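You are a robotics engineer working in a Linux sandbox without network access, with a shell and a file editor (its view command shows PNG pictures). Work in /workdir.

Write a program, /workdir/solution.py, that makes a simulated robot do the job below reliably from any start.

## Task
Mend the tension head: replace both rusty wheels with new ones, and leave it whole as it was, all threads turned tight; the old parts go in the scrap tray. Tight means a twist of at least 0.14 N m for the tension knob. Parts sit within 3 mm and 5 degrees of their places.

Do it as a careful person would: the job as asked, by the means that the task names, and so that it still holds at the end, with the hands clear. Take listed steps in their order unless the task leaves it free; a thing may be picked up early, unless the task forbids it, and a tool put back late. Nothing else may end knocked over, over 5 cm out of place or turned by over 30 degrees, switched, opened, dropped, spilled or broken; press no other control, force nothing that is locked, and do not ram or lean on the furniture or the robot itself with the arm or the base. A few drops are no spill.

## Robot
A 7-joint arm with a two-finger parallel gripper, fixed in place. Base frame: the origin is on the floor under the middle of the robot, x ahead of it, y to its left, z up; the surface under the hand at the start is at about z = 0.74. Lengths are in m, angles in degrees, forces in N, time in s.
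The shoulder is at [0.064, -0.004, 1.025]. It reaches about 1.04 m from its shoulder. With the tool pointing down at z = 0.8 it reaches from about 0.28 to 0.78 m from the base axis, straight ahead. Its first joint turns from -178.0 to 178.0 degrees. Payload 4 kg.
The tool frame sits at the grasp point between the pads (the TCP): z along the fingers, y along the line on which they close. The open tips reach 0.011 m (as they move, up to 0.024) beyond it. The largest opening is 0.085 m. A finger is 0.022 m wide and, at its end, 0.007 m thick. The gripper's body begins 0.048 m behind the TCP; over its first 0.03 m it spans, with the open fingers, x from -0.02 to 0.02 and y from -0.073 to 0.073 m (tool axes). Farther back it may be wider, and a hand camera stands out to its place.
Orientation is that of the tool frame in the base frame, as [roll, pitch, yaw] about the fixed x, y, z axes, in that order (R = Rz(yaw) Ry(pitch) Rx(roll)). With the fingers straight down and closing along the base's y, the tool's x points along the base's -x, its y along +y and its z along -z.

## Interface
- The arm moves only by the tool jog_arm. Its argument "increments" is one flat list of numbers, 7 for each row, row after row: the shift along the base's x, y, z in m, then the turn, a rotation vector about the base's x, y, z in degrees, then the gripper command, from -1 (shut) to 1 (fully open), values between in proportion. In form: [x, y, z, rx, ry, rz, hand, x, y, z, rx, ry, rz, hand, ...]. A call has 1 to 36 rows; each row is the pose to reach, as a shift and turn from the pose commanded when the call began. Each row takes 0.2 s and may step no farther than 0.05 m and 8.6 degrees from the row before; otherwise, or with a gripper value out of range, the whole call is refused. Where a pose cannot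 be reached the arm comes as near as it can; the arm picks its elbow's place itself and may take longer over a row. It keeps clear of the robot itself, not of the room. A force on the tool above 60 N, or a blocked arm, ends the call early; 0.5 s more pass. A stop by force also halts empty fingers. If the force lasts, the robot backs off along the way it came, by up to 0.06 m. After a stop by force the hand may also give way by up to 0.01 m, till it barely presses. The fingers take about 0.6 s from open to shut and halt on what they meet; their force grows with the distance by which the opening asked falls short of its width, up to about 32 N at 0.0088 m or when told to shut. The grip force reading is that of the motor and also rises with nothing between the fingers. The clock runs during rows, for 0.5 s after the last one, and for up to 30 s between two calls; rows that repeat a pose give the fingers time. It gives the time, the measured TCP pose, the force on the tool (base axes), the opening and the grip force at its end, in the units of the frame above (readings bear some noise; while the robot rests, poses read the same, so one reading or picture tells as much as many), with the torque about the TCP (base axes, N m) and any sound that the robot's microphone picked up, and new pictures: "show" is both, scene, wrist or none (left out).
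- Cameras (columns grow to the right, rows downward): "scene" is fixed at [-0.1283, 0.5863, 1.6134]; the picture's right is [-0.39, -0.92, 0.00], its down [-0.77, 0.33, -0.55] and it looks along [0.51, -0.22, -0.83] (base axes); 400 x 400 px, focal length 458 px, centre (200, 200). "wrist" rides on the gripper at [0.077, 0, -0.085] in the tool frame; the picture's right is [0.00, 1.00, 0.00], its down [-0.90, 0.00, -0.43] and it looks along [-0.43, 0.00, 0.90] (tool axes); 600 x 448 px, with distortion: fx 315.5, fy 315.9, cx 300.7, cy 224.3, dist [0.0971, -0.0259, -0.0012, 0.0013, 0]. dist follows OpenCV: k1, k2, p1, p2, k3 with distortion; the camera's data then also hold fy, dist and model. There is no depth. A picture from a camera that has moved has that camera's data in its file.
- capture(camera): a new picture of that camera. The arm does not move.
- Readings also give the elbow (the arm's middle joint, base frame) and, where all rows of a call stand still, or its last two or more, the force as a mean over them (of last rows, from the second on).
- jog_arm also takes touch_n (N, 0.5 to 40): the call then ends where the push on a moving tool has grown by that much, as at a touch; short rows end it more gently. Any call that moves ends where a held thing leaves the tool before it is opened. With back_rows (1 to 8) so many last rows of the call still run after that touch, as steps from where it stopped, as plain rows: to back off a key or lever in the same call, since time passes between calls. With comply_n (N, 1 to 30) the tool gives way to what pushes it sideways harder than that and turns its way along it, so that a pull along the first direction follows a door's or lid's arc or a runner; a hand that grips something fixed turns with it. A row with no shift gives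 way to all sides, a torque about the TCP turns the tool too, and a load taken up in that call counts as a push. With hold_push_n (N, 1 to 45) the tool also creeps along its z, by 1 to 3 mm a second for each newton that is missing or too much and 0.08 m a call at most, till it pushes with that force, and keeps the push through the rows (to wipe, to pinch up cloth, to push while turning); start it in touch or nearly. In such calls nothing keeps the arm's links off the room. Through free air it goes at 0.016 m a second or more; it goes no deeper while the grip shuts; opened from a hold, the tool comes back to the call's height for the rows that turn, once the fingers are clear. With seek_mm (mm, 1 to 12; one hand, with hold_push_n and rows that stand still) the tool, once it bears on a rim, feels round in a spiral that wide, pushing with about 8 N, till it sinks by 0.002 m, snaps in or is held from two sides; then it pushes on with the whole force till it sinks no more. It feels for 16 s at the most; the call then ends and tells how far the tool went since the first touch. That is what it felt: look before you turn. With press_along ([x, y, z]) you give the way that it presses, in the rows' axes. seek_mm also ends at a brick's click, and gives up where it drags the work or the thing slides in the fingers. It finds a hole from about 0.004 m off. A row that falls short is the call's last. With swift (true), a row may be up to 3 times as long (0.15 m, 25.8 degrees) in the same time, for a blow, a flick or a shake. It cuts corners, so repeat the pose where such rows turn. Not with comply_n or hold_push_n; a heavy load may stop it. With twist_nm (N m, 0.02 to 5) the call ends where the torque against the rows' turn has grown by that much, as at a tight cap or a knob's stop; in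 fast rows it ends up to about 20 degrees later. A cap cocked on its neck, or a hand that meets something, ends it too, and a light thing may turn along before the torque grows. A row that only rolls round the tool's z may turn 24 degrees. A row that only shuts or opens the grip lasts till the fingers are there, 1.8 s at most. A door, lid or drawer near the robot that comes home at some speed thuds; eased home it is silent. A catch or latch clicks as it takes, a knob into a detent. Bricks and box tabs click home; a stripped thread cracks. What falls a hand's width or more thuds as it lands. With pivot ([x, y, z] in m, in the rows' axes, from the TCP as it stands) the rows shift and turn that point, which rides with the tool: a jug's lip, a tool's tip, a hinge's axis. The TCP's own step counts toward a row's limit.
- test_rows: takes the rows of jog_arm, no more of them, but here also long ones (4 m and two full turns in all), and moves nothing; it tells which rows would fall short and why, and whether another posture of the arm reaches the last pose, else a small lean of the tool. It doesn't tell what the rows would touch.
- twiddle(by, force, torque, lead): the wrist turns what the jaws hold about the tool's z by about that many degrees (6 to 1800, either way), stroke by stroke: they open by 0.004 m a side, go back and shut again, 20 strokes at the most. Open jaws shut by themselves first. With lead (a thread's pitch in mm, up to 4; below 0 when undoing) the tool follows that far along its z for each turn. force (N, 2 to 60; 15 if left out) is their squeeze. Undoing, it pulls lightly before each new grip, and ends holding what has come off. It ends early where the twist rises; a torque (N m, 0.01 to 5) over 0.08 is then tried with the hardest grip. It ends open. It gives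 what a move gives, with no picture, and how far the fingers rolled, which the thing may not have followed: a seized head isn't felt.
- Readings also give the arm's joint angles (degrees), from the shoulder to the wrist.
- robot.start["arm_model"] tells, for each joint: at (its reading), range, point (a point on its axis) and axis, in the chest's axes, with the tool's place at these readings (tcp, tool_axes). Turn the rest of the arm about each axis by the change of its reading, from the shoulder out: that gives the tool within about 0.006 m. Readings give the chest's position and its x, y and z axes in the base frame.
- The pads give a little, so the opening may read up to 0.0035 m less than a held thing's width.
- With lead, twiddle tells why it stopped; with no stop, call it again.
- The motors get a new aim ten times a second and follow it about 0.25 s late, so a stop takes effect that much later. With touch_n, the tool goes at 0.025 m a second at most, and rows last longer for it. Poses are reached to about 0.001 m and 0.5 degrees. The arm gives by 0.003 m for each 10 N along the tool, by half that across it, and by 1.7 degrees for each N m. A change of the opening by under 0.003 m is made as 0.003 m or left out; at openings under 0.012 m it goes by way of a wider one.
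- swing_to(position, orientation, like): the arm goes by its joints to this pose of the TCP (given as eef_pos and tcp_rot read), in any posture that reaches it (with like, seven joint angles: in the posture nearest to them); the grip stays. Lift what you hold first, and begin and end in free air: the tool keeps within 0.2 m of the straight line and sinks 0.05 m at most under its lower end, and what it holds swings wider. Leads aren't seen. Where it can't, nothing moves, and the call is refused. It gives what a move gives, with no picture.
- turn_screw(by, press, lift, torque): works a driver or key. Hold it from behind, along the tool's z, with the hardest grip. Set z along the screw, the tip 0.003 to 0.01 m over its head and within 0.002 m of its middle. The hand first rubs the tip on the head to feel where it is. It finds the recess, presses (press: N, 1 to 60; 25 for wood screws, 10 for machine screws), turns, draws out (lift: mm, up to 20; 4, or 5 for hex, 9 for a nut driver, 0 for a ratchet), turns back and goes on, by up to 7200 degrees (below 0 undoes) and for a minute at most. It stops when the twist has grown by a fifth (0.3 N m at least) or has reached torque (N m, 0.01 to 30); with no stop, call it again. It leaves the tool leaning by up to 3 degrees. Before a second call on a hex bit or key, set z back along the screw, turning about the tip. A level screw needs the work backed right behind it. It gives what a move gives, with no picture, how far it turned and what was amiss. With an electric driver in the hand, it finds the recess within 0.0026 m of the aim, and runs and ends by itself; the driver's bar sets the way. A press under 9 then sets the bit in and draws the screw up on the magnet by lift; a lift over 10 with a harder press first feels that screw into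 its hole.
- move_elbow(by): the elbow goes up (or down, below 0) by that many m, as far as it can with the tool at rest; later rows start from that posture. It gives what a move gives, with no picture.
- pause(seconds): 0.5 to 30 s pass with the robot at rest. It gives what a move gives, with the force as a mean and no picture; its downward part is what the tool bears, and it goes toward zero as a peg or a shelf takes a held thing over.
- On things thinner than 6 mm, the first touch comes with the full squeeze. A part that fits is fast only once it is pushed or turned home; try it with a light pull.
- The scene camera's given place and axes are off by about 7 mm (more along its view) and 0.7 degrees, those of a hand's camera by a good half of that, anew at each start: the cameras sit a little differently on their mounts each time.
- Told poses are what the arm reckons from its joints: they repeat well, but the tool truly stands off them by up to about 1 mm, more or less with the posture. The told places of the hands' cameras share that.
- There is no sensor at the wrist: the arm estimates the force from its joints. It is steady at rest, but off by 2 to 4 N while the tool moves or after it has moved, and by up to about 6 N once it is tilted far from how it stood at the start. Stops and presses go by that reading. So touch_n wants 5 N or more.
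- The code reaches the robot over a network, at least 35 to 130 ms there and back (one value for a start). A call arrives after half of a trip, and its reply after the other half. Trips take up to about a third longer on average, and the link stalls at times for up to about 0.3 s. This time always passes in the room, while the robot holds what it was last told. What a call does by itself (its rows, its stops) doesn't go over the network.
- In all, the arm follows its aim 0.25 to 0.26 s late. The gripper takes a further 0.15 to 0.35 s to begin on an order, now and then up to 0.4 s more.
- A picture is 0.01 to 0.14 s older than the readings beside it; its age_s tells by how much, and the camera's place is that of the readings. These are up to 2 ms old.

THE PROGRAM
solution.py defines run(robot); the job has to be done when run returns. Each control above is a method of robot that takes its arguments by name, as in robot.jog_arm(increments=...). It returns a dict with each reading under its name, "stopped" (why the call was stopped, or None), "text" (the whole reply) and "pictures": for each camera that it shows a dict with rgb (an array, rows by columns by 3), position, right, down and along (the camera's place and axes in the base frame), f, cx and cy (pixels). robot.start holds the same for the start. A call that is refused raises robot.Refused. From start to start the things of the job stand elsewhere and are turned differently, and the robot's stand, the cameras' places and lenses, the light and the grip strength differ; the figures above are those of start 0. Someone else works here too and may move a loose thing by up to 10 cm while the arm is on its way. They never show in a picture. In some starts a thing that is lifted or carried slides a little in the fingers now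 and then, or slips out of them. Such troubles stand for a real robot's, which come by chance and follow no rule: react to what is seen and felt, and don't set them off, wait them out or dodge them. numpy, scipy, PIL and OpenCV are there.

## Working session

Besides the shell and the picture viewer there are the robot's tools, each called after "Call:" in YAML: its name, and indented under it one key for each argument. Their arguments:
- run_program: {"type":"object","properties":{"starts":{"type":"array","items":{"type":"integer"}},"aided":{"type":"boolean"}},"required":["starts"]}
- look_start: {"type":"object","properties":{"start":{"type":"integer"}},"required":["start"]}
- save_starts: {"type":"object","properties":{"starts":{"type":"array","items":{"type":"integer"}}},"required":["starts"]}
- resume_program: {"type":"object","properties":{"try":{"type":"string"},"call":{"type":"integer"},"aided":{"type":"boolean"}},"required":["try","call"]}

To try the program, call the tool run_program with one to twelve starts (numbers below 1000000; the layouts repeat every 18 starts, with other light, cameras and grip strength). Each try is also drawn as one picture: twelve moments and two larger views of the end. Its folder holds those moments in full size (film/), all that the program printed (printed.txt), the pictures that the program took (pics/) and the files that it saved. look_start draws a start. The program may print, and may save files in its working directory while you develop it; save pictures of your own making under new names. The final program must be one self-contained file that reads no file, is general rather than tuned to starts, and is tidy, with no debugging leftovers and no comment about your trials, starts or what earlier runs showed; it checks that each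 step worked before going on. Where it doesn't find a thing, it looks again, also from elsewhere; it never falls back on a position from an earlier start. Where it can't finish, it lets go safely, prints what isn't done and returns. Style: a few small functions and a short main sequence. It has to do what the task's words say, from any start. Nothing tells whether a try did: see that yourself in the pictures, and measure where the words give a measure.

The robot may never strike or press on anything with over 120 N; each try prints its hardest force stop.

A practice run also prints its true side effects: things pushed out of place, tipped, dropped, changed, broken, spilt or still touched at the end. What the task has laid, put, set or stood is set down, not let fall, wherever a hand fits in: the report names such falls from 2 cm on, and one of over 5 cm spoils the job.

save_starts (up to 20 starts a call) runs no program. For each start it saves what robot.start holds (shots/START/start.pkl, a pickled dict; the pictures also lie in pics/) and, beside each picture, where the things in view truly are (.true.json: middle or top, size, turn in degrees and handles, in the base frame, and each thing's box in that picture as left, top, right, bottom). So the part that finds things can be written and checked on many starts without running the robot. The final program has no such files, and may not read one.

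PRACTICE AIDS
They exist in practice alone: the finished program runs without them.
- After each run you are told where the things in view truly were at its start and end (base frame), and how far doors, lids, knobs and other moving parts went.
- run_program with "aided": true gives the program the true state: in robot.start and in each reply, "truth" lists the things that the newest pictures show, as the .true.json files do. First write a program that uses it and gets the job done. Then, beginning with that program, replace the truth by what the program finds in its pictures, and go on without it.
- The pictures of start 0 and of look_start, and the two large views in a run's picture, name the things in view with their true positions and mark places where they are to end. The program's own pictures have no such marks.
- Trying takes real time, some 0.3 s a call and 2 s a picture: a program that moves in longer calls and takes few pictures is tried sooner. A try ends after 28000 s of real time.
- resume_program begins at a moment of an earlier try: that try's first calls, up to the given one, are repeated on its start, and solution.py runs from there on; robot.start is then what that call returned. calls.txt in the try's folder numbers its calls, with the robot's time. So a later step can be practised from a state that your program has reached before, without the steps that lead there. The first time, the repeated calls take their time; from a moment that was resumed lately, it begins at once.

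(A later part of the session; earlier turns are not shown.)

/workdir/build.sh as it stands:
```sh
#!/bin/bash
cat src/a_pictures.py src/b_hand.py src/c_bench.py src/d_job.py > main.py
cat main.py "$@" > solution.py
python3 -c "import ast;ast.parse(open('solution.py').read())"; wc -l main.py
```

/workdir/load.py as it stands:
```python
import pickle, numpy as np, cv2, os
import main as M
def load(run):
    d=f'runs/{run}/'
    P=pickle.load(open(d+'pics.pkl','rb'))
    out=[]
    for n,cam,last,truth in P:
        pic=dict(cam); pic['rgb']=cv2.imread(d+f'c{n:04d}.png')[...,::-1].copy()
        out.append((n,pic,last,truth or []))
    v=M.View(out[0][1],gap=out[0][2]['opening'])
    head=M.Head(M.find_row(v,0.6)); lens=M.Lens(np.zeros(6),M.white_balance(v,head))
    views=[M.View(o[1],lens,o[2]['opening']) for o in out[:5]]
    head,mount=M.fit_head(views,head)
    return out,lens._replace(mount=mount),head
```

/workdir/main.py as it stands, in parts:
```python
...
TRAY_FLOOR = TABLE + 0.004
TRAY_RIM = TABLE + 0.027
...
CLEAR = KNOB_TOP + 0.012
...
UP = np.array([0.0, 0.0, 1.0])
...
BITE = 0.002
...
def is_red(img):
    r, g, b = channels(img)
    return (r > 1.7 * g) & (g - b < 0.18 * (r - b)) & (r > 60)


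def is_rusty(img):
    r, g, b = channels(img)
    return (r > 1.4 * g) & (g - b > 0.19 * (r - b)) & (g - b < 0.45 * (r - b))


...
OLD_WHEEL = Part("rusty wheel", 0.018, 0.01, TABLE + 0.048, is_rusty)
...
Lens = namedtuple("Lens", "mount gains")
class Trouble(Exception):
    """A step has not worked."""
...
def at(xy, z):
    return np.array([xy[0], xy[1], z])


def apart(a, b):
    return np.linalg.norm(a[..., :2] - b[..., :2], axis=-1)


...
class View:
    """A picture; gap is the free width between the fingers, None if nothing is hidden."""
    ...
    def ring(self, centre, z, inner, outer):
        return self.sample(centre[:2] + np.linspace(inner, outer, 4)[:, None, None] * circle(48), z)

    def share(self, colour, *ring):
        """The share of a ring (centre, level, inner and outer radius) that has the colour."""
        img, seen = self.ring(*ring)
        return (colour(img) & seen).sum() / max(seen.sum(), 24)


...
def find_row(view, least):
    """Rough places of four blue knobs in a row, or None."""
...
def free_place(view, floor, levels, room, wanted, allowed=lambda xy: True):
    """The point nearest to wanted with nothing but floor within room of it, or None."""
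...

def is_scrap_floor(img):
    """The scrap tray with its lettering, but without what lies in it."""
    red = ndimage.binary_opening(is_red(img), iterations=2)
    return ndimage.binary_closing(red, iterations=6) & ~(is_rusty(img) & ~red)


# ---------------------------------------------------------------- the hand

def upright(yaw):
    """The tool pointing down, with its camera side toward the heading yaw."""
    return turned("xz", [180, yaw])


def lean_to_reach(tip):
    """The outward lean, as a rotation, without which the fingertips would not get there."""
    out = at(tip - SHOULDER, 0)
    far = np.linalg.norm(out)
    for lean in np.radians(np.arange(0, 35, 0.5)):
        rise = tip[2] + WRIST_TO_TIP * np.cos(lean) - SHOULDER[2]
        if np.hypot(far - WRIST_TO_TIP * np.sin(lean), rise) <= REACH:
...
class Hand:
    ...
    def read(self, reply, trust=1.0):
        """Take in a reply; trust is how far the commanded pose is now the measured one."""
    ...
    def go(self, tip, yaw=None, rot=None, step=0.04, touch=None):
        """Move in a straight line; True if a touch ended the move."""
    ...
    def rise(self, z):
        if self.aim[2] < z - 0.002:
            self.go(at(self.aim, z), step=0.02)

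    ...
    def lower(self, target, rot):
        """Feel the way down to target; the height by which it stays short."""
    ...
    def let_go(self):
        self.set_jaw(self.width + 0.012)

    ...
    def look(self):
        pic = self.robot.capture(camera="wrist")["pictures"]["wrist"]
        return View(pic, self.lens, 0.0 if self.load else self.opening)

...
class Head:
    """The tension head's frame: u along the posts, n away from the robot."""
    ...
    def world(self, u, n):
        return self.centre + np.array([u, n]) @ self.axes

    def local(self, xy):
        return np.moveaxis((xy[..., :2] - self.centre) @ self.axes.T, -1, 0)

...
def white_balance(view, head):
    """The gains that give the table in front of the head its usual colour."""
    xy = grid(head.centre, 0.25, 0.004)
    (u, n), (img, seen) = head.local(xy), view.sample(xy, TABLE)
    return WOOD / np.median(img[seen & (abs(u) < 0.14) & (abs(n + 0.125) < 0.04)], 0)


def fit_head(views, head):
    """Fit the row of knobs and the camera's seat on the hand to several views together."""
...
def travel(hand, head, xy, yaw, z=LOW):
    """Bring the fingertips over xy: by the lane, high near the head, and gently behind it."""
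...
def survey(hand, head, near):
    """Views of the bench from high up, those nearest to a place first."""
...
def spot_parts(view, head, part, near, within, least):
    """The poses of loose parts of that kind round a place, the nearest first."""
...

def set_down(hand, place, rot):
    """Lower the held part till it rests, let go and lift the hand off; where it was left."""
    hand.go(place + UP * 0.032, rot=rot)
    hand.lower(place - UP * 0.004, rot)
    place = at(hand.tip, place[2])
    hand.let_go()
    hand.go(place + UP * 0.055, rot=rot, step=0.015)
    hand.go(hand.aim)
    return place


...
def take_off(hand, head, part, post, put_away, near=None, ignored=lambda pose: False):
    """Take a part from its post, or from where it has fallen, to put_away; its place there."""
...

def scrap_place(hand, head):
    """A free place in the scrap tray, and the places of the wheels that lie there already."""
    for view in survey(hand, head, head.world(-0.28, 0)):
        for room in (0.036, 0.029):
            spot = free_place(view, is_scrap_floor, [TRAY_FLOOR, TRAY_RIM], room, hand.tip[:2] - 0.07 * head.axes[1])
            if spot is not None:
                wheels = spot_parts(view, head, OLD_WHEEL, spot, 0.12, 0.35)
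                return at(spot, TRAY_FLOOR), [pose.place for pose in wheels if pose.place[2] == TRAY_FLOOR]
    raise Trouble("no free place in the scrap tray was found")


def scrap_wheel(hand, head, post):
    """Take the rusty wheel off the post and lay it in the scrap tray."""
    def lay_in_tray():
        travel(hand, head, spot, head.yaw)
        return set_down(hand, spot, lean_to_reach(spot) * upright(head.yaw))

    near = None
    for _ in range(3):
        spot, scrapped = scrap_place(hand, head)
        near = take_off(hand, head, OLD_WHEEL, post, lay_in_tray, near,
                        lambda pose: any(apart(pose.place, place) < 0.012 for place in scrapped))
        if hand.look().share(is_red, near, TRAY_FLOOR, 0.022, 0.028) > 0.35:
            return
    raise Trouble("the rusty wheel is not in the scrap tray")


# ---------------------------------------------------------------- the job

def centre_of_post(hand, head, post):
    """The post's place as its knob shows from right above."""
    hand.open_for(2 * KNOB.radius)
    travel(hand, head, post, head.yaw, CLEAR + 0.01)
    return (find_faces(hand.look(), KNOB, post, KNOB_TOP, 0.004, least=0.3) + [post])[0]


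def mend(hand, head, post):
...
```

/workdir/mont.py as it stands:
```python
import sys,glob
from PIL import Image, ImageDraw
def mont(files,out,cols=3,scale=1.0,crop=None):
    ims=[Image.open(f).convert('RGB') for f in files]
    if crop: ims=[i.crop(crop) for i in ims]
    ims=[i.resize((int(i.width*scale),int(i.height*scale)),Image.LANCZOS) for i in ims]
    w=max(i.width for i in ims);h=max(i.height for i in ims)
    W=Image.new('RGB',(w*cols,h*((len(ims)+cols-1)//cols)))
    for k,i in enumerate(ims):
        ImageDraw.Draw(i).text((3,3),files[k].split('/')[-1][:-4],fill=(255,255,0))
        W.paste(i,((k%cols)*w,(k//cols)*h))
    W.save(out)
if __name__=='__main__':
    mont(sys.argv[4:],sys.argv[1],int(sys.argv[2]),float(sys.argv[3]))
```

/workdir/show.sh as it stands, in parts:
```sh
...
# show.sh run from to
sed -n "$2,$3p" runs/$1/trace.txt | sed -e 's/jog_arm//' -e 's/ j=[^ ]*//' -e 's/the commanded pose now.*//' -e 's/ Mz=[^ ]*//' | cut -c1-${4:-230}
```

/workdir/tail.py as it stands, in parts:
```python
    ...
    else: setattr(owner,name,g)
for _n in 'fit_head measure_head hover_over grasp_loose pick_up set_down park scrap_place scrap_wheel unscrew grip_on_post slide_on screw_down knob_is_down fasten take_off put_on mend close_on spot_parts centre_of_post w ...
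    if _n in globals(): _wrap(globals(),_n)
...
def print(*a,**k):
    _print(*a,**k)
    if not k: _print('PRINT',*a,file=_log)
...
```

View /workdir/runs/020_start1010/film.png

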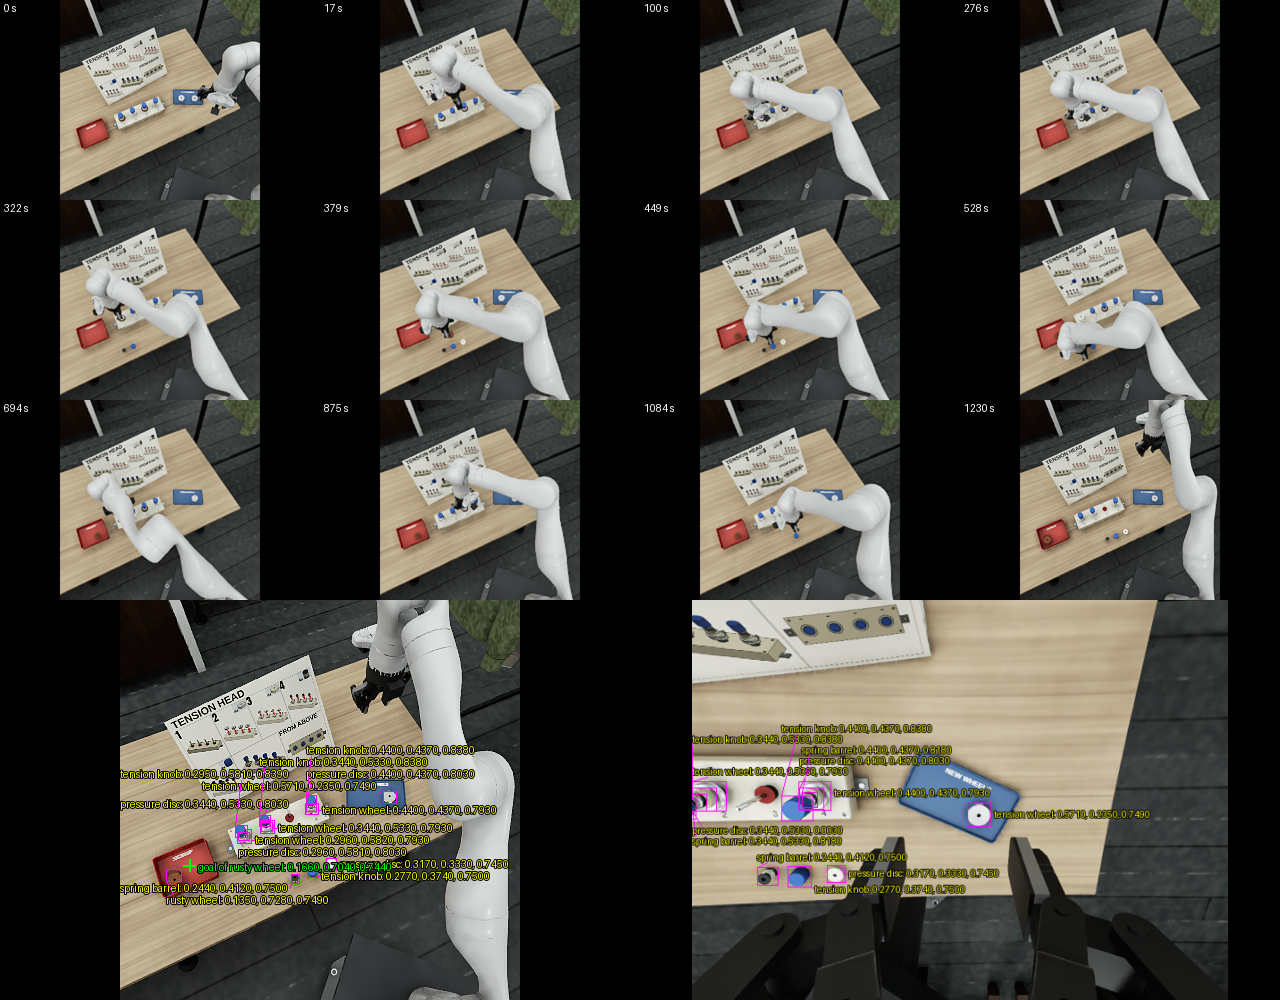

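```bash
cd /workdir; ls runs/020_start1010/pics | grep png | tail -14; P=runs/020_start1010/pics; python3 mont.py m.png 3 0.8 $P/137_wrist.png $P/342_wrist.png $P/355_wrist.png $P/378_wrist.png $P/383_wrist.png $P/387_wrist.png; tail -52 runs/020_start1010/calls.txt | tr '\n' ';'
```

```text
378_wrist.png
383_wrist.png
387_wrist.png
391_wrist.png
396_wrist.png
399_wrist.png
401_wrist.png
403_wrist.png
405_wrist.png
407_wrist.png
409_wrist.png
411_wrist.png
413_wrist.png
415_wrist.png
333 1143.9 s jog_arm;334 1145.9 s jog_arm;335 1147.6 s jog_arm;336 1151.0 s jog_arm;337 1152.9 s jog_arm;338 1154.6 s jog_arm;339 1159.0 s jog_arm;340 1160.6 s jog_arm;341 1161.4 s jog_arm;342 1164.3 s jog_arm;343 1165.7 s jog_arm;344 1166.9 s jog_arm;345 1168.1 s jog_arm;346 1168.9 s jog_arm;347 1169.0 s capture;348 1170.6 s jog_arm;349 1171.6 s jog_arm;350 1173.0 s jog_arm;351 1176.2 s jog_arm;352 1176.3 s capture;353 1178.6 s jog_arm;354 1180.6 s jog_arm;355 1183.7 s jog_arm;356 1183.8 s capture;357 1186.4 s jog_arm;358 1188.3 s jog_arm;359 1189.7 s jog_arm;360 1189.8 s capture;361 1192.6 s jog_arm;362 1193.8 s jog_arm;363 1195.0 s jog_arm;364 1199.2 s jog_arm;365 1199.3 s capture;366 1201.4 s jog_arm;367 1201.5 s capture;368 1204.0 s jog_arm;369 1204.1 s capture;370 1206.4 s jog_arm;371 1206.5 s capture;372 1210.6 s jog_arm;373 1210.7 s capture;374 1213.5 s jog_arm;375 1213.6 s capture;376 1217.5 s jog_arm;377 1217.6 s capture;378 1222.9 s jog_arm;379 1223.0 s capture;380 1225.6 s jog_arm;381 1225.7 s capture;382 1228.0 s jog_arm;383 1228.1 s capture;384 1229.8 s jog_arm;
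```

View /workdir/m.png

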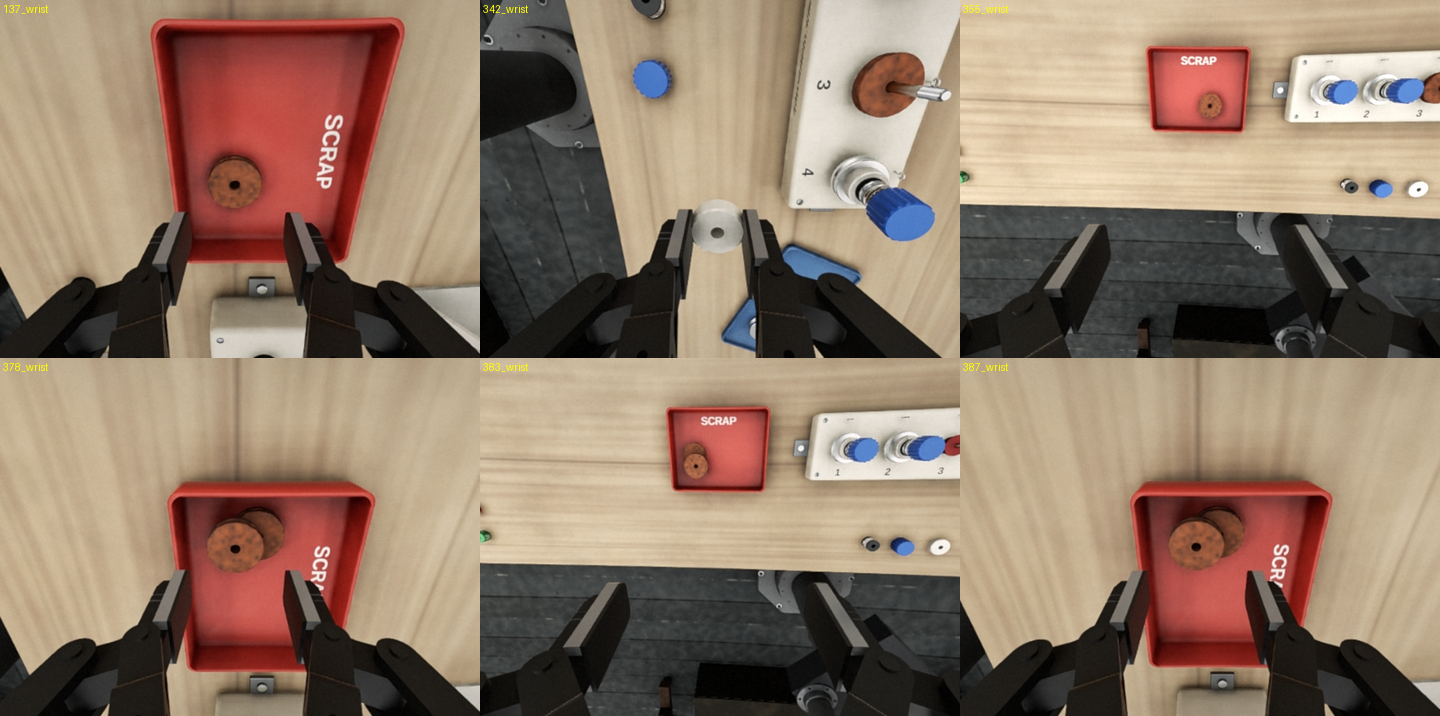

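```bash
cd /workdir; cat runs/020_start1010/pics/378_wrist.json | tr -d ' \n' | cut -c1-600; echo; cat > load2.py <<'E'
import json,glob,cv2,numpy as np
import main as M
def pic(f):
    d=json.load(open(f[:-4]+'.json')); d={k:(np.array(v) if isinstance(v,list) else v) for k,v in d.items()}
    d['rgb']=cv2.imread(f)[...,::-1].copy(); return d
def load2(run):
    F=sorted(glob.glob(f'runs/{run}/pics/*_wrist.png'))[1:]
    P={int(f.split('/')[-1][:3]):pic(f) for f in F}; first=list(P.values())[:5]
    v=M.View(first[0],gap=0.085); head=M.Head(M.find_row(v,0.6)); lens=M.Lens(np.zeros(6),M.white_balance(v,head))
    head,mount=M.fit_head([M.View(p,lens,0.085) for p in first],head)
    return P,lens._replace(mount=mount),head
E
python3 - <<'E'
from main import *
from load2 import load2
P,lens,head=load2('020_start1010'); print(lens.gains)
for n,p in ((137,[0.18,0.67]),(378,[0.125,0.712])):
    v=View(P[n],lens,0.048)
    tip=v.eye[:2]-0.077*np.array([-1,1])/2**.5; print(tip)
    img,seen=v.ring(tip,TRAY_FLOOR,0.022,0.028)
    print(n,seen.sum(),v.share(is_red,tip,TRAY_FLOOR,0.022,0.028),v.share(is_rusty,tip,TRAY_FLOOR,0.022,0.028), np.median(img[seen],0))
    print(np.round(img[2,::4]))
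    m=v.rgb.copy(); m[is_red(v.rgb)]=(0,255,0); m[is_rusty(v.rgb)]=(0,0,255); cv2.imwrite(f'x{n}.png',np.uint8(np.clip(m,0,255))[...,::-1])
E
python3 mont.py m.png 2 1 x137.png x378.png
```

```text
{"position":[0.0744,0.77,0.9085],"right":[0.7067,0.7075,-0.0018],"down":[0.6393,-0.6374,0.4302],"along":[0.3031,-0.3052,-0.9028],"f":315.5,"cx":300.7,"cy":224.3,"fy":315.9,"dist":[0.0971,-0.0259,-0.0012,0.0013,0],"model":"radial","age_s":0.024}

[0.78424297 0.77026831 0.74413058]
[0.16874722 0.67945278]
137 192 0.8541666666666666 0.13020833333333334 [119.87468   51.255188  43.518196]
[[136.  56.  48.]
 [140.  57.  49.]
 [144.  58.  51.]
 [147.  60.  51.]
 [142.  55.  47.]
 [123.  46.  40.]
 [114.  48.  42.]
 [105.  46.  42.]
 [ 99.  46.  42.]
 [112.  53.  44.]
 [ 93.  39.  34.]
 [124.  50.  44.]]
[0.12884722 0.71555278]
378 192 0.21875 0.5989583333333334 [86.99774  46.237907 34.28051 ]
[[ 77.  39.  24.]
 [ 86.  48.  33.]
 [105.  59.  39.]
 [ 80.  47.  34.]
 [ 54.  14.  11.]
 [ 48.  10.   8.]
 [ 68.  30.  27.]
 [ 91.  43.  39.]
 [ 97.  47.  42.]
 [125.  72.  46.]
 [119.  68.  44.]
 [105.  62.  43.]]
```

View /workdir/m.png

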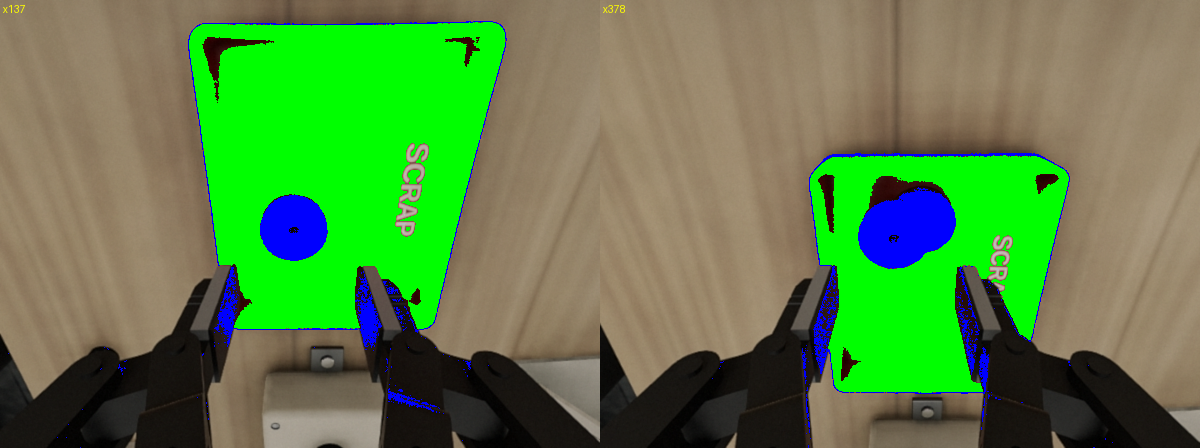

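```bash
cd /workdir; cp main.py main_v3.py; python3 - <<'E'
import glob
def sub(old, new):
    ps=[p for p in glob.glob('src/*.py') if old in open(p).read()]; assert len(ps)==1,(old,ps)
    s=open(ps[0]).read(); assert s.count(old)==1; open(ps[0],'w').write(s.replace(old,new))
sub('''def set_down(hand, place, rot):
    """Lower the held part till it rests, let go and lift the hand off; where it was left."""
    hand.go(place + UP * 0.032, rot=rot)
    hand.lower(place - UP * 0.004, rot)
    place = at(hand.tip, place[2])
''','''def set_down(hand, place, rot, slack=np.inf):
    """Lower the held part till it rests and leave it; its place, or None if it came to rest too high."""
    hand.go(place + UP * 0.032, rot=rot)
    hand.lower(place - UP * 0.004, rot)
    if hand.tip[2] - BITE - place[2] > slack:
        hand.go(place + UP * 0.04, rot=rot, step=0.01)
        return None
    place = at(hand.tip, place[2])
''')
sub('''def is_scrap_floor(img):
    """The scrap tray with its lettering, but without what lies in it."""
    red = ndimage.binary_opening(is_red(img), iterations=2)
    return ndimage.binary_closing(red, iterations=6) & ~(is_rusty(img) & ~red)
''','''def is_scrap_floor(img):
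    """The scrap tray with its lettering, but without what lies in it."""
    red = ndimage.binary_opening(is_red(img), iterations=2)
    return ndimage.binary_closing(red, iterations=6) & ~(is_rusty(img) & ~red)


def is_scrap_tray(img):
    """The scrap tray with all that lies in it."""
    return ndimage.binary_fill_holes(is_scrap_floor(img))


def room_in_tray(view, wanted):
    """A free place in the scrap tray, else one on what lies there; None if the tray is not in view."""
    for floor, room in ((is_scrap_floor, 0.036), (is_scrap_floor, 0.029), (is_scrap_tray, 0.036)):
        spot = free_place(view, floor, [TRAY_FLOOR, TRAY_RIM], room, wanted)
        if spot is not None:
            return at(spot, TRAY_FLOOR)
    return None
''')
P='src/d_job.py'; s=open(P).read()
a=s.index('def scrap_place'); b=s.index('# ---------------------------------------------------------------- the job')
s=s[:a]+'''def scrap_place(hand, head):
    """A place in the scrap tray, and the places of the wheels that lie there already."""
    for view in survey(hand, head, head.world(-0.28, 0)):
        spot = room_in_tray(view, hand.tip[:2] - 0.07 * head.axes[1])
        if spot is not None:
            wheels = spot_parts(view, head, OLD_WHEEL, spot, 0.12, 0.35)
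            return spot, [pose.place for pose in wheels if pose.place[2] == TRAY_FLOOR]
    raise Trouble("the scrap tray was not found")


def lay_in_tray(hand, head, spot):
    """Lay the held wheel in the scrap tray; if the spot turns out to be taken, look for another."""
    for slack in (0.006, 0.006, np.inf):
        travel(hand, head, spot, head.yaw)
        place = set_down(hand, spot, lean_to_reach(spot) * upright(head.yaw), slack)
        if place is not None:
            return place
        print("the place in the scrap tray is taken; looking for another")
        travel(hand, head, spot[:2] + 0.043 * head.axes[0], head.yaw, CLEAR + 0.02)
        other = room_in_tray(hand.look(), spot)
        spot = spot if other is None else other


def scrap_wheel(hand, head, post):
    """Take the rusty wheel off the post and see that it ends in the scrap tray."""
    near = None
    for _ in range(3):
        spot, scrapped = scrap_place(hand, head)
        near = take_off(hand, head, OLD_WHEEL, post, lambda: lay_in_tray(hand, head, spot), near,
                        lambda pose: any(apart(pose.place, place) < 0.012 for place in scrapped))
        if hand.look().share(lambda img: is_red(img) | is_rusty(img), near, TRAY_FLOOR, 0.024, 0.032) > 0.55:
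            return
    raise Trouble("the rusty wheel is not in the scrap tray")


'''+s[b:]
open(P,'w').write(s)
E
./build.sh; cat > t12.py <<'E'
from main import *
from load2 import load2
import glob,sys
for run in sorted(glob.glob('runs/020_start*')):
    run=run[5:]; P,lens,head=load2(run); o=[]
    for n,p in P.items():
        v=View(p,lens,0.048); tip=v.eye[:2]+0.077*head.axes[0]; u,nn=head.local(tip)
        if u<-0.2 and v.eye[2]<0.92 and np.array(p['right'])[:2]@head.axes[1]>0.97 and abs(nn)<0.06:
            o.append((n,round(v.share(lambda img: is_red(img) | is_rusty(img),tip,TRAY_FLOOR,0.024,0.032),2)))
    print(run,[(a,float(b)) for a,b in o])
E
python3 t12.py
```

```text
1015 main.py
020_start1008 [(122, 0.99), (366, 0.95)]
020_start1009 [(125, 0.96), (349, 0.95)]
020_start1010 [(137, 0.99), (378, 0.87), (387, 0.89)]
020_start1011 [(124, 0.98), (368, 0.98)]
020_start1012 [(125, 0.99), (354, 0.94)]
020_start1013 [(144, 0.99), (363, 0.97)]
020_start1014 [(123, 1.0), (341, 0.96)]
020_start1015 [(124, 0.98), (340, 0.95)]
020_start1016 [(125, 1.0), (364, 0.97)]
020_start1017 [(125, 1.0), (351, 0.99)]
020_start1018 [(127, 1.0), (346, 0.95)]
020_start1019 [(126, 0.99), (352, 0.95)]
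```

```bash
cd /workdir; sed -i "s/scrap_place scrap_wheel/scrap_place scrap_wheel lay_in_tray room_in_tray/" tail.py; cat > inj2.py <<'E'
_sp=scrap_place; _cnt=[0]
def scrap_place(hand,head):
    spot,w=_sp(hand,head); _cnt[0]+=1
    mode=int(round(head.centre[1]*1000))%2 if False else int(hand.robot.start['pictures']['wrist']['rgb'].sum())%2
    if mode==0 and _cnt[0]==1:
        print('FORCE middle'); return at(head.world(-0.28,0.0),TRAY_FLOOR),w
    if mode==1 and w and _cnt[0]==2:
        print('FORCE taken'); return w[0]+np.array([0.008,0.006,0]),w
    return spot,w
E
./build.sh tail.py inj2.py
```

```text
1015 main.py
```

Call:
run_program:
  starts: [2,15,16,17,1,4]
  aided: true

```text
start 2: the program ran to its end; ended at 1464 s after 433 calls; force stops 0; side effects: none; picture: runs/021_start2/film.png
truly, at the start (base frame, m): tension wheel middle [0.545, 0.311, 0.749], turned -161.0 degrees; pressure disc middle [0.295, 0.581, 0.803], turned -45.0 degrees; tension wheel middle [0.344, 0.533, 0.793], turned -45.0 degrees; pressure disc middle [0.344, 0.533, 0.803], turned -45.0 degrees; spring barrel middle [0.344, 0.533, 0.818], turned -45.0 degrees; tension wheel middle [0.571, 0.235, 0.749], turned -161.0 degrees; pressure disc middle [0.392, 0.485, 0.803], turned -45.0 degrees; spring barrel middle [0.392, 0.485, 0.818], turned -45.0 degrees; tension wheel middle [0.44, 0.437, 0.793], turned -45.0 degrees; pressure disc middle [0.44, 0.437, 0.803], turned -45.0 degrees; spring barrel middle [0.44, 0.437, 0.818], turned -45.0 degrees; tension knob middle [0.295, 0.581, 0.838], turned -45.0 degrees; tension knob middle [0.344, 0.533, 0.838], turned -45.0 degrees; tension knob middle [0.392, 0.485, 0.838], turned -45.0 degrees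; tension knob middle [0.44, 0.437, 0.838], turned -45.0 degrees; rusty wheel middle [0.295, 0.581, 0.793], turned -45.0 degrees
truly, at the end (base frame, m): tension wheel middle [0.295, 0.581, 0.793], turned -155.0 degrees; pressure disc middle [0.295, 0.581, 0.803], turned -46.0 degrees; tension wheel middle [0.344, 0.533, 0.793], turned -45.0 degrees; pressure disc middle [0.344, 0.533, 0.803], turned -45.0 degrees; tension wheel middle [0.391, 0.485, 0.793], turned -160.0 degrees; pressure disc middle [0.391, 0.485, 0.803], turned -45.0 degrees; spring barrel middle [0.391, 0.485, 0.818], turned -45.0 degrees; tension wheel middle [0.44, 0.437, 0.793], turned -45.0 degrees; pressure disc middle [0.44, 0.437, 0.803], turned -45.0 degrees; spring barrel middle [0.44, 0.437, 0.818], turned -45.0 degrees; tension knob middle [0.295, 0.581, 0.839], turned -45.0 degrees; tension knob middle [0.344, 0.533, 0.838], turned -45.0 degrees; tension knob middle [0.392, 0.485, 0.839], turned -42.0 degrees; tension knob middle [0.44, 0.437, 0.838], turned -45.0 degrees; rusty wheel middle [0.165, 0.701, 0.749], turned -47.0 degrees; rusty wheel middle [0.175, 0.655, 0.749], turned -46.0 degrees
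FORCE middle
the fingers did not close on the tension knob; looking again
both wheels are replaced

start 15: the program ran to its end; ended at 1500 s after 435 calls; force stops 0; side effects: none; picture: runs/021_start15/film.png
truly, at the start (base frame, m): tension wheel middle [0.537, 0.322, 0.749], turned -123.0 degrees; pressure disc middle [0.295, 0.581, 0.803], turned -45.0 degrees; tension wheel middle [0.344, 0.533, 0.793], turned -45.0 degrees; pressure disc middle [0.344, 0.533, 0.803], turned -45.0 degrees; tension wheel middle [0.604, 0.278, 0.749], turned -123.0 degrees; tension wheel middle [0.44, 0.437, 0.793], turned -45.0 degrees; tension knob middle [0.295, 0.581, 0.838], turned -45.0 degrees; tension knob middle [0.344, 0.533, 0.838], turned -45.0 degrees; tension knob middle [0.392, 0.485, 0.838], turned -45.0 degrees; tension knob middle [0.44, 0.437, 0.838], turned -45.0 degrees; rusty wheel middle [0.295, 0.581, 0.793], turned -45.0 degrees; rusty wheel middle [0.392, 0.485, 0.793], turned -45.0 degrees; tension scrap top [0.17, 0.707, 0.744], turned -45.0 degrees; spares tray middle [0.576, 0.308, 0.744], turned -33.0 degrees
truly, at the end (base frame, m): tension wheel middle [0.392, 0.485, 0.793], turned 133.0 degrees; tension wheel middle [0.344, 0.533, 0.793], turned -45.0 degrees; pressure disc middle [0.344, 0.533, 0.803], turned -45.0 degrees; tension wheel middle [0.295, 0.582, 0.793], turned -108.0 degrees; pressure disc middle [0.391, 0.485, 0.803], turned -45.0 degrees; spring barrel middle [0.392, 0.485, 0.818], turned -45.0 degrees; tension wheel middle [0.44, 0.437, 0.793], turned -45.0 degrees; pressure disc middle [0.44, 0.437, 0.803], turned -45.0 degrees; spring barrel middle [0.44, 0.437, 0.818], turned -45.0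 degrees; tension knob middle [0.295, 0.581, 0.838], turned -46.0 degrees; tension knob middle [0.344, 0.533, 0.838], turned -45.0 degrees; tension knob middle [0.392, 0.485, 0.838], turned -45.0 degrees; tension knob middle [0.44, 0.437, 0.838], turned -45.0 degrees; rusty wheel middle [0.171, 0.678, 0.749], turned -46.0 degrees; rusty wheel middle [0.185, 0.732, 0.749], turned -45.0 degrees; tension scrap top [0.173, 0.71, 0.744], turned -46.0 degrees
FORCE taken
the place in the scrap tray is taken; looking for another
the fingers did not get down round the new wheel; looking again
both wheels are replaced

start 16: the program ran to its end; ended at 1676 s after 532 calls; force stops 0; side effects: none; picture: runs/021_start16/film.png
truly, at the start (base frame, m): tension wheel middle [0.558, 0.345, 0.749], turned -154.0 degrees; pressure disc middle [0.295, 0.581, 0.803], turned -45.0 degrees; spring barrel middle [0.295, 0.581, 0.818], turned -45.0 degrees; tension wheel middle [0.344, 0.533, 0.793], turned -45.0 degrees; pressure disc middle [0.344, 0.533, 0.803], turned -45.0 degrees; spring barrel middle [0.344, 0.533, 0.818], turned -45.0 degrees; tension wheel middle [0.593, 0.274, 0.749], turned -154.0 degrees; pressure disc middle [0.392, 0.485, 0.803], turned -45.0 degrees; spring barrel middle [0.392, 0.485, 0.818], turned -45.0 degrees; tension wheel middle [0.44, 0.437, 0.793], turned -45.0 degrees; pressure disc middle [0.44, 0.437, 0.803], turned -45.0 degrees; spring barrel middle [0.44, 0.437, 0.818], turned -45.0 degrees; tension knob middle [0.295, 0.581, 0.838], turned -45.0 degrees; tension knob middle [0.344, 0.533, 0.838], turned -45.0 degrees; tension knob middle [0.392, 0.485, 0.838], turned -45.0 degrees; tension knob middle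 [0.44, 0.437, 0.838], turned -45.0 degrees
truly, at the end (base frame, m): tension wheel middle [0.391, 0.485, 0.793], turned 100.0 degrees; tension wheel middle [0.344, 0.533, 0.793], turned -45.0 degrees; pressure disc middle [0.392, 0.486, 0.803], turned -45.0 degrees; spring barrel middle [0.392, 0.485, 0.818], turned -45.0 degrees; tension wheel middle [0.44, 0.437, 0.793], turned -45.0 degrees; pressure disc middle [0.44, 0.437, 0.803], turned -45.0 degrees; spring barrel middle [0.44, 0.437, 0.818], turned -45.0 degrees; tension knob middle [0.344, 0.533, 0.838], turned -45.0 degrees; tension knob middle [0.392, 0.485, 0.839], turned 45.0 degrees; tension knob middle [0.44, 0.437, 0.838], turned -45.0 degrees; rusty wheel middle [0.171, 0.67, 0.749], turned -42.0 degrees; rusty wheel middle [0.198, 0.721, 0.749], turned -44.0 degrees; tension scrap top [0.174, 0.709, 0.744], turned -45.0 degrees; spares tray middle [0.584, 0.314, 0.744], turned -64.0 degrees; tension head leaflet middle [0.591, 0.725, 0.873], turned -37.0 degrees; scrap tray middle [0.174, 0.709, 0.755], turned -45.0 degrees
the fingers did not close on the pressure disc; looking again
FORCE taken
the place in the scrap tray is taken; looking for another
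the tension knob slipped out; trying again
setting the tension knob right
setting the tension knob right
both wheels are replaced

start 17: the program ran to its end; ended at 1471 s after 440 calls; force stops 0; side effects: none; picture: runs/021_start17/film.png
truly, at the start (base frame, m): tension wheel middle [0.56, 0.233, 0.749], turned -138.0 degrees; pressure disc middle [0.295, 0.511, 0.803], turned -45.0 degrees; spring barrel middle [0.295, 0.511, 0.818], turned -45.0 degrees; tension wheel middle [0.344, 0.463, 0.793], turned -45.0 degrees; pressure disc middle [0.344, 0.463, 0.803], turned -45.0 degrees; spring barrel middle [0.344, 0.463, 0.818], turned -45.0 degrees; tension wheel middle [0.613, 0.174, 0.749], turned -138.0 degrees; pressure disc middle [0.392, 0.414, 0.803], turned -45.0 degrees; spring barrel middle [0.392, 0.414, 0.818], turned -45.0 degrees; tension wheel middle [0.44, 0.366, 0.793], turned -45.0 degrees; pressure disc middle [0.44, 0.366, 0.803], turned -45.0 degrees; spring barrel middle [0.44, 0.366, 0.818], turned -45.0 degrees; tension knob middle [0.295, 0.511, 0.838], turned -45.0 degrees; tension knob middle [0.344, 0.463, 0.838], turned -45.0 degrees; tension knob middle [0.392, 0.414, 0.838], turned -45.0 degrees; tension knob middle [0.44, 0.366, 0.838], turned -45.0 degrees
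truly, at the end (base frame, m): tension wheel middle [0.391, 0.414, 0.793], turned -138.0 degrees; tension wheel middle [0.344, 0.463, 0.793], turned -45.0 degrees; pressure disc middle [0.344, 0.463, 0.803], turned -45.0 degrees; tension wheel middle [0.295, 0.51, 0.793], turned -137.0 degrees; pressure disc middle [0.391, 0.415, 0.803], turned -46.0 degrees; spring barrel middle [0.392, 0.415, 0.818], turned -44.0 degrees; tension wheel middle [0.44, 0.366, 0.793], turned -45.0 degrees; pressure disc middle [0.44, 0.366, 0.803], turned -45.0 degrees; spring barrel middle [0.44, 0.366, 0.818], turned -45.0 degrees; tension knob middle [0.295, 0.511, 0.839], turned -46.0 degrees; tension knob middle [0.344, 0.463, 0.838], turned -45.0 degrees; tension knob middle [0.392, 0.414, 0.839], turned -45.0 degrees; tension knob middle [0.44, 0.366, 0.838], turned -45.0 degrees; rusty wheel middle [0.168, 0.635, 0.749], turned -46.0 degrees; rusty wheel middle [0.171, 0.589, 0.749], turned -45.0 degrees; tension scrap top [0.167, 0.634, 0.744], turned -46.0 degrees
FORCE middle
the place in the scrap tray is taken; looking for another
the place in the scrap tray is taken; looking for another
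both wheels are replaced

start 1: the program ran to its end; ended at 1445 s after 438 calls; force stops 0; side effects: none; picture: runs/021_start1/film.png
truly, at the start (base frame, m): tension wheel middle [0.55, 0.318, 0.749], turned -129.0 degrees; pressure disc middle [0.402, 0.617, 0.803], turned -45.0 degrees; spring barrel middle [0.402, 0.617, 0.818], turned -45.0 degrees; tension wheel middle [0.45, 0.569, 0.793], turned -45.0 degrees; pressure disc middle [0.45, 0.569, 0.803], turned -45.0 degrees; spring barrel middle [0.45, 0.569, 0.818], turned -45.0 degrees; tension wheel middle [0.612, 0.268, 0.749], turned -129.0 degrees; pressure disc middle [0.498, 0.521, 0.803], turned -45.0 degrees; spring barrel middle [0.498, 0.521, 0.818], turned -45.0 degrees; tension wheel middle [0.546, 0.472, 0.793], turned -45.0 degrees; pressure disc middle [0.546, 0.472, 0.803], turned -45.0 degrees; spring barrel middle [0.546, 0.472, 0.818], turned -45.0 degrees; tension knob middle [0.402, 0.617, 0.838], turned -45.0 degrees; tension knob middle [0.45, 0.569, 0.838], turned -45.0 degrees; tension knob middle [0.498, 0.521, 0.838], turned -45.0 degrees; tension knob middle [0.546, 0.472, 0.838], turned -45.0 degrees
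truly, at the end (base frame, m): tension wheel middle [0.497, 0.521, 0.793], turned -128.0 degrees; pressure disc middle [0.401, 0.617, 0.803], turned -44.0 degrees; spring barrel middle [0.401, 0.617, 0.818], turned -45.0 degrees; tension wheel middle [0.45, 0.569, 0.793], turned -45.0 degrees; pressure disc middle [0.45, 0.569, 0.803], turned -45.0 degrees; spring barrel middle [0.45, 0.569, 0.818], turned -45.0 degrees; tension wheel middle [0.402, 0.617, 0.793], turned -128.0 degrees; pressure disc middle [0.498, 0.521, 0.803], turned -44.0 degrees; spring barrel middle [0.498, 0.521, 0.818], turned -45.0 degrees; tension wheel middle [0.546, 0.472, 0.793], turned -45.0 degrees; pressure disc middle [0.546, 0.472, 0.803], turned -45.0 degrees; spring barrel middle [0.546, 0.472, 0.818], turned -45.0 degrees; tension knob middle [0.402, 0.617, 0.838], turned -44.0 degrees; tension knob middle [0.45, 0.569, 0.838], turned -45.0 degrees; tension knob middle [0.498, 0.521, 0.839], turned -45.0 degrees; tension knob middle [0.546, 0.472, 0.838], turned -45.0 degrees
FORCE middle
the place in the scrap tray is taken; looking for another
the place in the scrap tray is taken; looking for another
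both wheels are replaced

start 4: the program ran to its end; ended at 1474 s after 428 calls; force stops 0; side effects: none; picture: runs/021_start4/film.png
truly, at the start (base frame, m): tension wheel middle [0.706, 0.171, 0.749], turned -98.0 degrees; pressure disc middle [0.472, 0.475, 0.803], turned -45.0 degrees; spring barrel middle [0.472, 0.475, 0.818], turned -45.0 degrees; tension wheel middle [0.52, 0.427, 0.793], turned -45.0 degrees; pressure disc middle [0.52, 0.427, 0.803], turned -45.0 degrees; spring barrel middle [0.52, 0.427, 0.818], turned -45.0 degrees; tension wheel middle [0.785, 0.161, 0.749], turned -98.0 degrees; pressure disc middle [0.568, 0.379, 0.803], turned -45.0 degrees; spring barrel middle [0.568, 0.379, 0.818], turned -45.0 degrees; tension wheel middle [0.617, 0.331, 0.793], turned -45.0 degrees; pressure disc middle [0.617, 0.331, 0.803], turned -45.0 degrees; spring barrel middle [0.617, 0.331, 0.818], turned -45.0 degrees; tension knob middle [0.472, 0.475, 0.838], turned -45.0 degrees; tension knob middle [0.52, 0.427, 0.838], turned -45.0 degrees; tension knob middle [0.568, 0.379, 0.838], turned -45.0 degrees; tension knob middle [0.617, 0.331, 0.838], turned -45.0 degrees
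truly, at the end (base frame, m): tension wheel middle [0.569, 0.379, 0.793], turned -98.0 degrees; pressure disc middle [0.473, 0.475, 0.803], turned -45.0 degrees; spring barrel middle [0.472, 0.476, 0.818], turned -45.0 degrees; tension wheel middle [0.52, 0.427, 0.793], turned -45.0 degrees; pressure disc middle [0.52, 0.427, 0.803], turned -45.0 degrees; spring barrel middle [0.52, 0.427, 0.818], turned -45.0 degrees; tension wheel middle [0.472, 0.476, 0.793], turned 25.0 degrees; pressure disc middle [0.568, 0.38, 0.803], turned -45.0 degrees; spring barrel middle [0.568, 0.379, 0.818], turned -45.0 degrees; tension wheel middle [0.617, 0.331, 0.793], turned -45.0 degrees; pressure disc middle [0.617, 0.331, 0.803], turned -45.0 degrees; spring barrel middle [0.617, 0.331, 0.818], turned -45.0 degrees; tension knob middle [0.472, 0.475, 0.838], turned -46.0 degrees; tension knob middle [0.52, 0.427, 0.838], turned -45.0 degrees; tension knob middle [0.568, 0.379, 0.838], turned -46.0 degrees; tension knob middle [0.617, 0.331, 0.838], turned -45.0 degrees
FORCE taken
the place in the scrap tray is taken; looking for another
both wheels are replaced
```

```bash
cd /workdir; f(){ sed -e 's/jog_arm//' -e 's/ j=[^ ]*//' -e 's/ Mz=[^ ]*//' -e 's/ r=\[[^]]*\]//' -e 's/: the force on the tool changed.*//' | cut -c1-150; }; for r in 17 1 2; do echo == $r; awk '/^> lay_in_tray/{c++} c>=2' runs/021_start$r/trace.txt | awk '{print} /^< scrap_wheel/{exit}' | grep -E "touch_n|room_in|lay_in|capture|PRINT" | f; done; echo; grep -B8 -A3 "PRINT the fingers did not get down" runs/021_start15/trace.txt | f
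```

```text
== 17
> lay_in_tray [0.1714, 0.5904, 0.744]
   #310 {'touch_n': 6} t=1100.2 p=[0.1714, 0.5907, 0.7873] F=[-0.7, 1.6, 2.6] w=0.036 stopped in row 8
   #311 {'touch_n': 6} t=1101.4 p=[0.1714, 0.591, 0.7873] F=[-0.4, 1.1, 2.0] w=0.036 stopped in row 3
PRINT the place in the scrap tray is taken; looking for another
   #315 capture rusty wheel[0.201, 0.56, 0.883]y-45.0t0 tension scrap[0.169, 0.637, 0.744]y-45.0tNone
> room_in_tray [0.1714, 0.5904, 0.744]
< room_in_tray [0.1734, 0.5904, 0.744]
   #319 {'touch_n': 6} t=1111.4 p=[0.1732, 0.5904, 0.787] F=[-0.4, 2.2, 1.4] w=0.036 stopped in row 9
   #320 {'touch_n': 6} t=1112.6 p=[0.1732, 0.5903, 0.787] F=[-0.1, 1.8, 1.3] w=0.036 stopped in row 3
PRINT the place in the scrap tray is taken; looking for another
   #324 capture rusty wheel[0.203, 0.56, 0.882]y-45.0t0
> room_in_tray [0.1734, 0.5904, 0.744]
< room_in_tray [0.1734, 0.5904, 0.744]
   #328 {'touch_n': 6} t=1122.7 p=[0.1738, 0.5904, 0.787] F=[0.0, 1.6, 1.6] w=0.036 stopped in row 9
   #329 {'touch_n': 6} t=1124.0 p=[0.1738, 0.5903, 0.787] F=[0.0, 2.1, 1.3] w=0.036 stopped in row 3
< lay_in_tray [0.1737, 0.5903, 0.744]
   #333 capture rusty wheel[0.168, 0.635, 0.749]y-46.0t0 rusty wheel[0.171, 0.589, 0.749]y-45.0t0 tension scrap[0.167, 0.634, 0.744]y-46.0tNone scrap 
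== 1
> lay_in_tray [0.284, 0.6924, 0.744]
   #312 {'touch_n': 6} t=1084.6 p=[0.2845, 0.6921, 0.787] F=[0.8, 0.0, 1.8] w=0.036 stopped in row 9
   #313 {'touch_n': 6} t=1086.0 p=[0.2844, 0.6923, 0.787] F=[0.9, 0.4, 0.8] w=0.036 stopped in row 4
PRINT the place in the scrap tray is taken; looking for another
   #317 capture
> room_in_tray [0.284, 0.6924, 0.744]
< room_in_tray [0.284, 0.6924, 0.744]
   #321 {'touch_n': 6} t=1096.1 p=[0.2842, 0.6919, 0.7871] F=[0.2, 0.7, 0.9] w=0.036 stopped in row 9
   #322 {'touch_n': 6} t=1097.4 p=[0.2841, 0.6917, 0.7871] F=[0.5, 0.9, 0.9] w=0.036 stopped in row 4
PRINT the place in the scrap tray is taken; looking for another
   #326 capture
> room_in_tray [0.284, 0.6924, 0.744]
< room_in_tray [0.284, 0.6924, 0.744]
   #330 {'touch_n': 6} t=1107.3 p=[0.2839, 0.6924, 0.787] F=[0.8, 0.7, 1.1] w=0.036 stopped in row 9
   #331 {'touch_n': 6} t=1108.7 p=[0.2838, 0.6923, 0.787] F=[1.0, 0.9, 0.4] w=0.036 stopped in row 4
< lay_in_tray [0.2838, 0.6923, 0.744]
   #335 capture
== 2
> lay_in_tray [0.1771, 0.6591, 0.744]
   #303 {'touch_n': 6} t=1084.7 p=[0.1767, 0.6595, 0.7702] F=[-0.6, -0.6, 0.7] w=0.036 stopped in row 15
   #304 {'touch_n': 6} t=1085.9 p=[0.1769, 0.6596, 0.7702] F=[0.4, 0.4, 1.6] w=0.036 stopped in row 3
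< lay_in_tray [0.1769, 0.6596, 0.744]
   #308 capture rusty wheel[0.165, 0.701, 0.749]y-47.0t0 rusty wheel[0.175, 0.655, 0.749]y-46.0t0 tension scrap[0.166, 0.701, 0.744]y-47.0tNone scrap 

< spot_parts (<0.73 [0.5372, 0.3211, 0.744] t0 h0>)
< hover_over <0.73 [0.5372, 0.3211, 0.744] t0 h0>
   #326  t=1146.5 p=[0.5365, 0.3211, 0.8278] F=[-1.5, 0.0, 1.4] w=0.0504
> close_on new wheel <0.73 [0.5372, 0.3211, 0.744] t0 h0> (134.7604,0)
   #327  t=1147.4 p=[0.5367, 0.321, 0.8279] F=[-1.5, 0.0, 1.4] w=0.0504
   #328 {'touch_n': 8} t=1149.8 p=[0.5374, 0.3209, 0.786] F=[0.1, -0.4, 1.1] w=0.0504
   #329 {'touch_n': 6} t=1151.8 p=[0.5384, 0.3222, 0.7739] F=[-1.1, 0.0, 6.7] w=0.0508
< close_on RAISED Missed('the fingers did not get down round the new wheel')
PRINT the fingers did not get down round the new wheel; looking again
   #330  t=1153.0 p=[0.5372, 0.3217, 0.8246] F=[-0.9, 0.2, -1.5] w=0.0504
> hover_over new wheel [0.5372, 0.3211, 0.744]
   #331  t=1153.9 p=[0.5374, 0.3216, 0.8244] F=[-0.8, 0.3, -1.4] w=0.0504
```

```bash
cd /workdir; python3 - <<'E'
import glob
def sub(old, new):
    ps=[p for p in glob.glob('src/*.py') if old in open(p).read()]; assert len(ps)==1,(old,ps)
    s=open(ps[0]).read(); assert s.count(old)==1; open(ps[0],'w').write(s.replace(old,new))
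sub('(is_scrap_floor, 0.029), (is_scrap_tray, 0.036)','(is_scrap_floor, 0.033), (is_scrap_tray, 0.036)')
sub('''    hand.let_go()
    hand.rise(CLEAR + 0.05)
''','''    hand.let_go()
    hand.go(at(hand.aim, max(hand.aim[2], CLEAR + 0.05)), rot=hand.aim_rot, step=0.01, touch=25)
''')
E
./build.sh; cmp main.py solution.py; python3 - <<'E'
from main import *
from load import load
for run in ('021_start17','021_start1','021_start2','021_start4'):
    out,lens,head=load(run)
    for n,pic,last,truth in out[5:]:
        tip=np.array(last['eef_pos']); u,nn=head.local(tip)
        if u<-0.17 and tip[2]>0.89:
            v=View(pic,lens,last['opening'] if last['opening']>0.05 else 0.0)
            s=room_in_tray(v,tip[:2]-0.07*head.axes[1])
            print(run,n,round(tip[2],2),None if s is None else np.round(head.local(s)-[-0.28,0],3))
E
```

```text
1015 main.py
021_start17 90 1.08 [-0.002 -0.024]
021_start17 293 1.08 [-0.001 -0.024]
021_start17 315 0.9 [ 0.038 -0.023]
021_start17 324 0.9 [ 0.04  -0.022]
021_start1 89 1.08 [ 0.038 -0.02 ]
021_start1 295 1.08 [ 0.037 -0.02 ]
021_start1 317 0.9 [ 0.039 -0.021]
021_start1 326 0.9 [ 0.039 -0.021]
021_start2 89 1.08 [ 0.02  -0.024]
021_start2 286 1.08 [ 0.021 -0.023]
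021_start4 91 1.08 [ 0.002 -0.023]
021_start4 294 1.08 [-0.04   0.012]
021_start4 316 0.9 [0.038 0.013]
```

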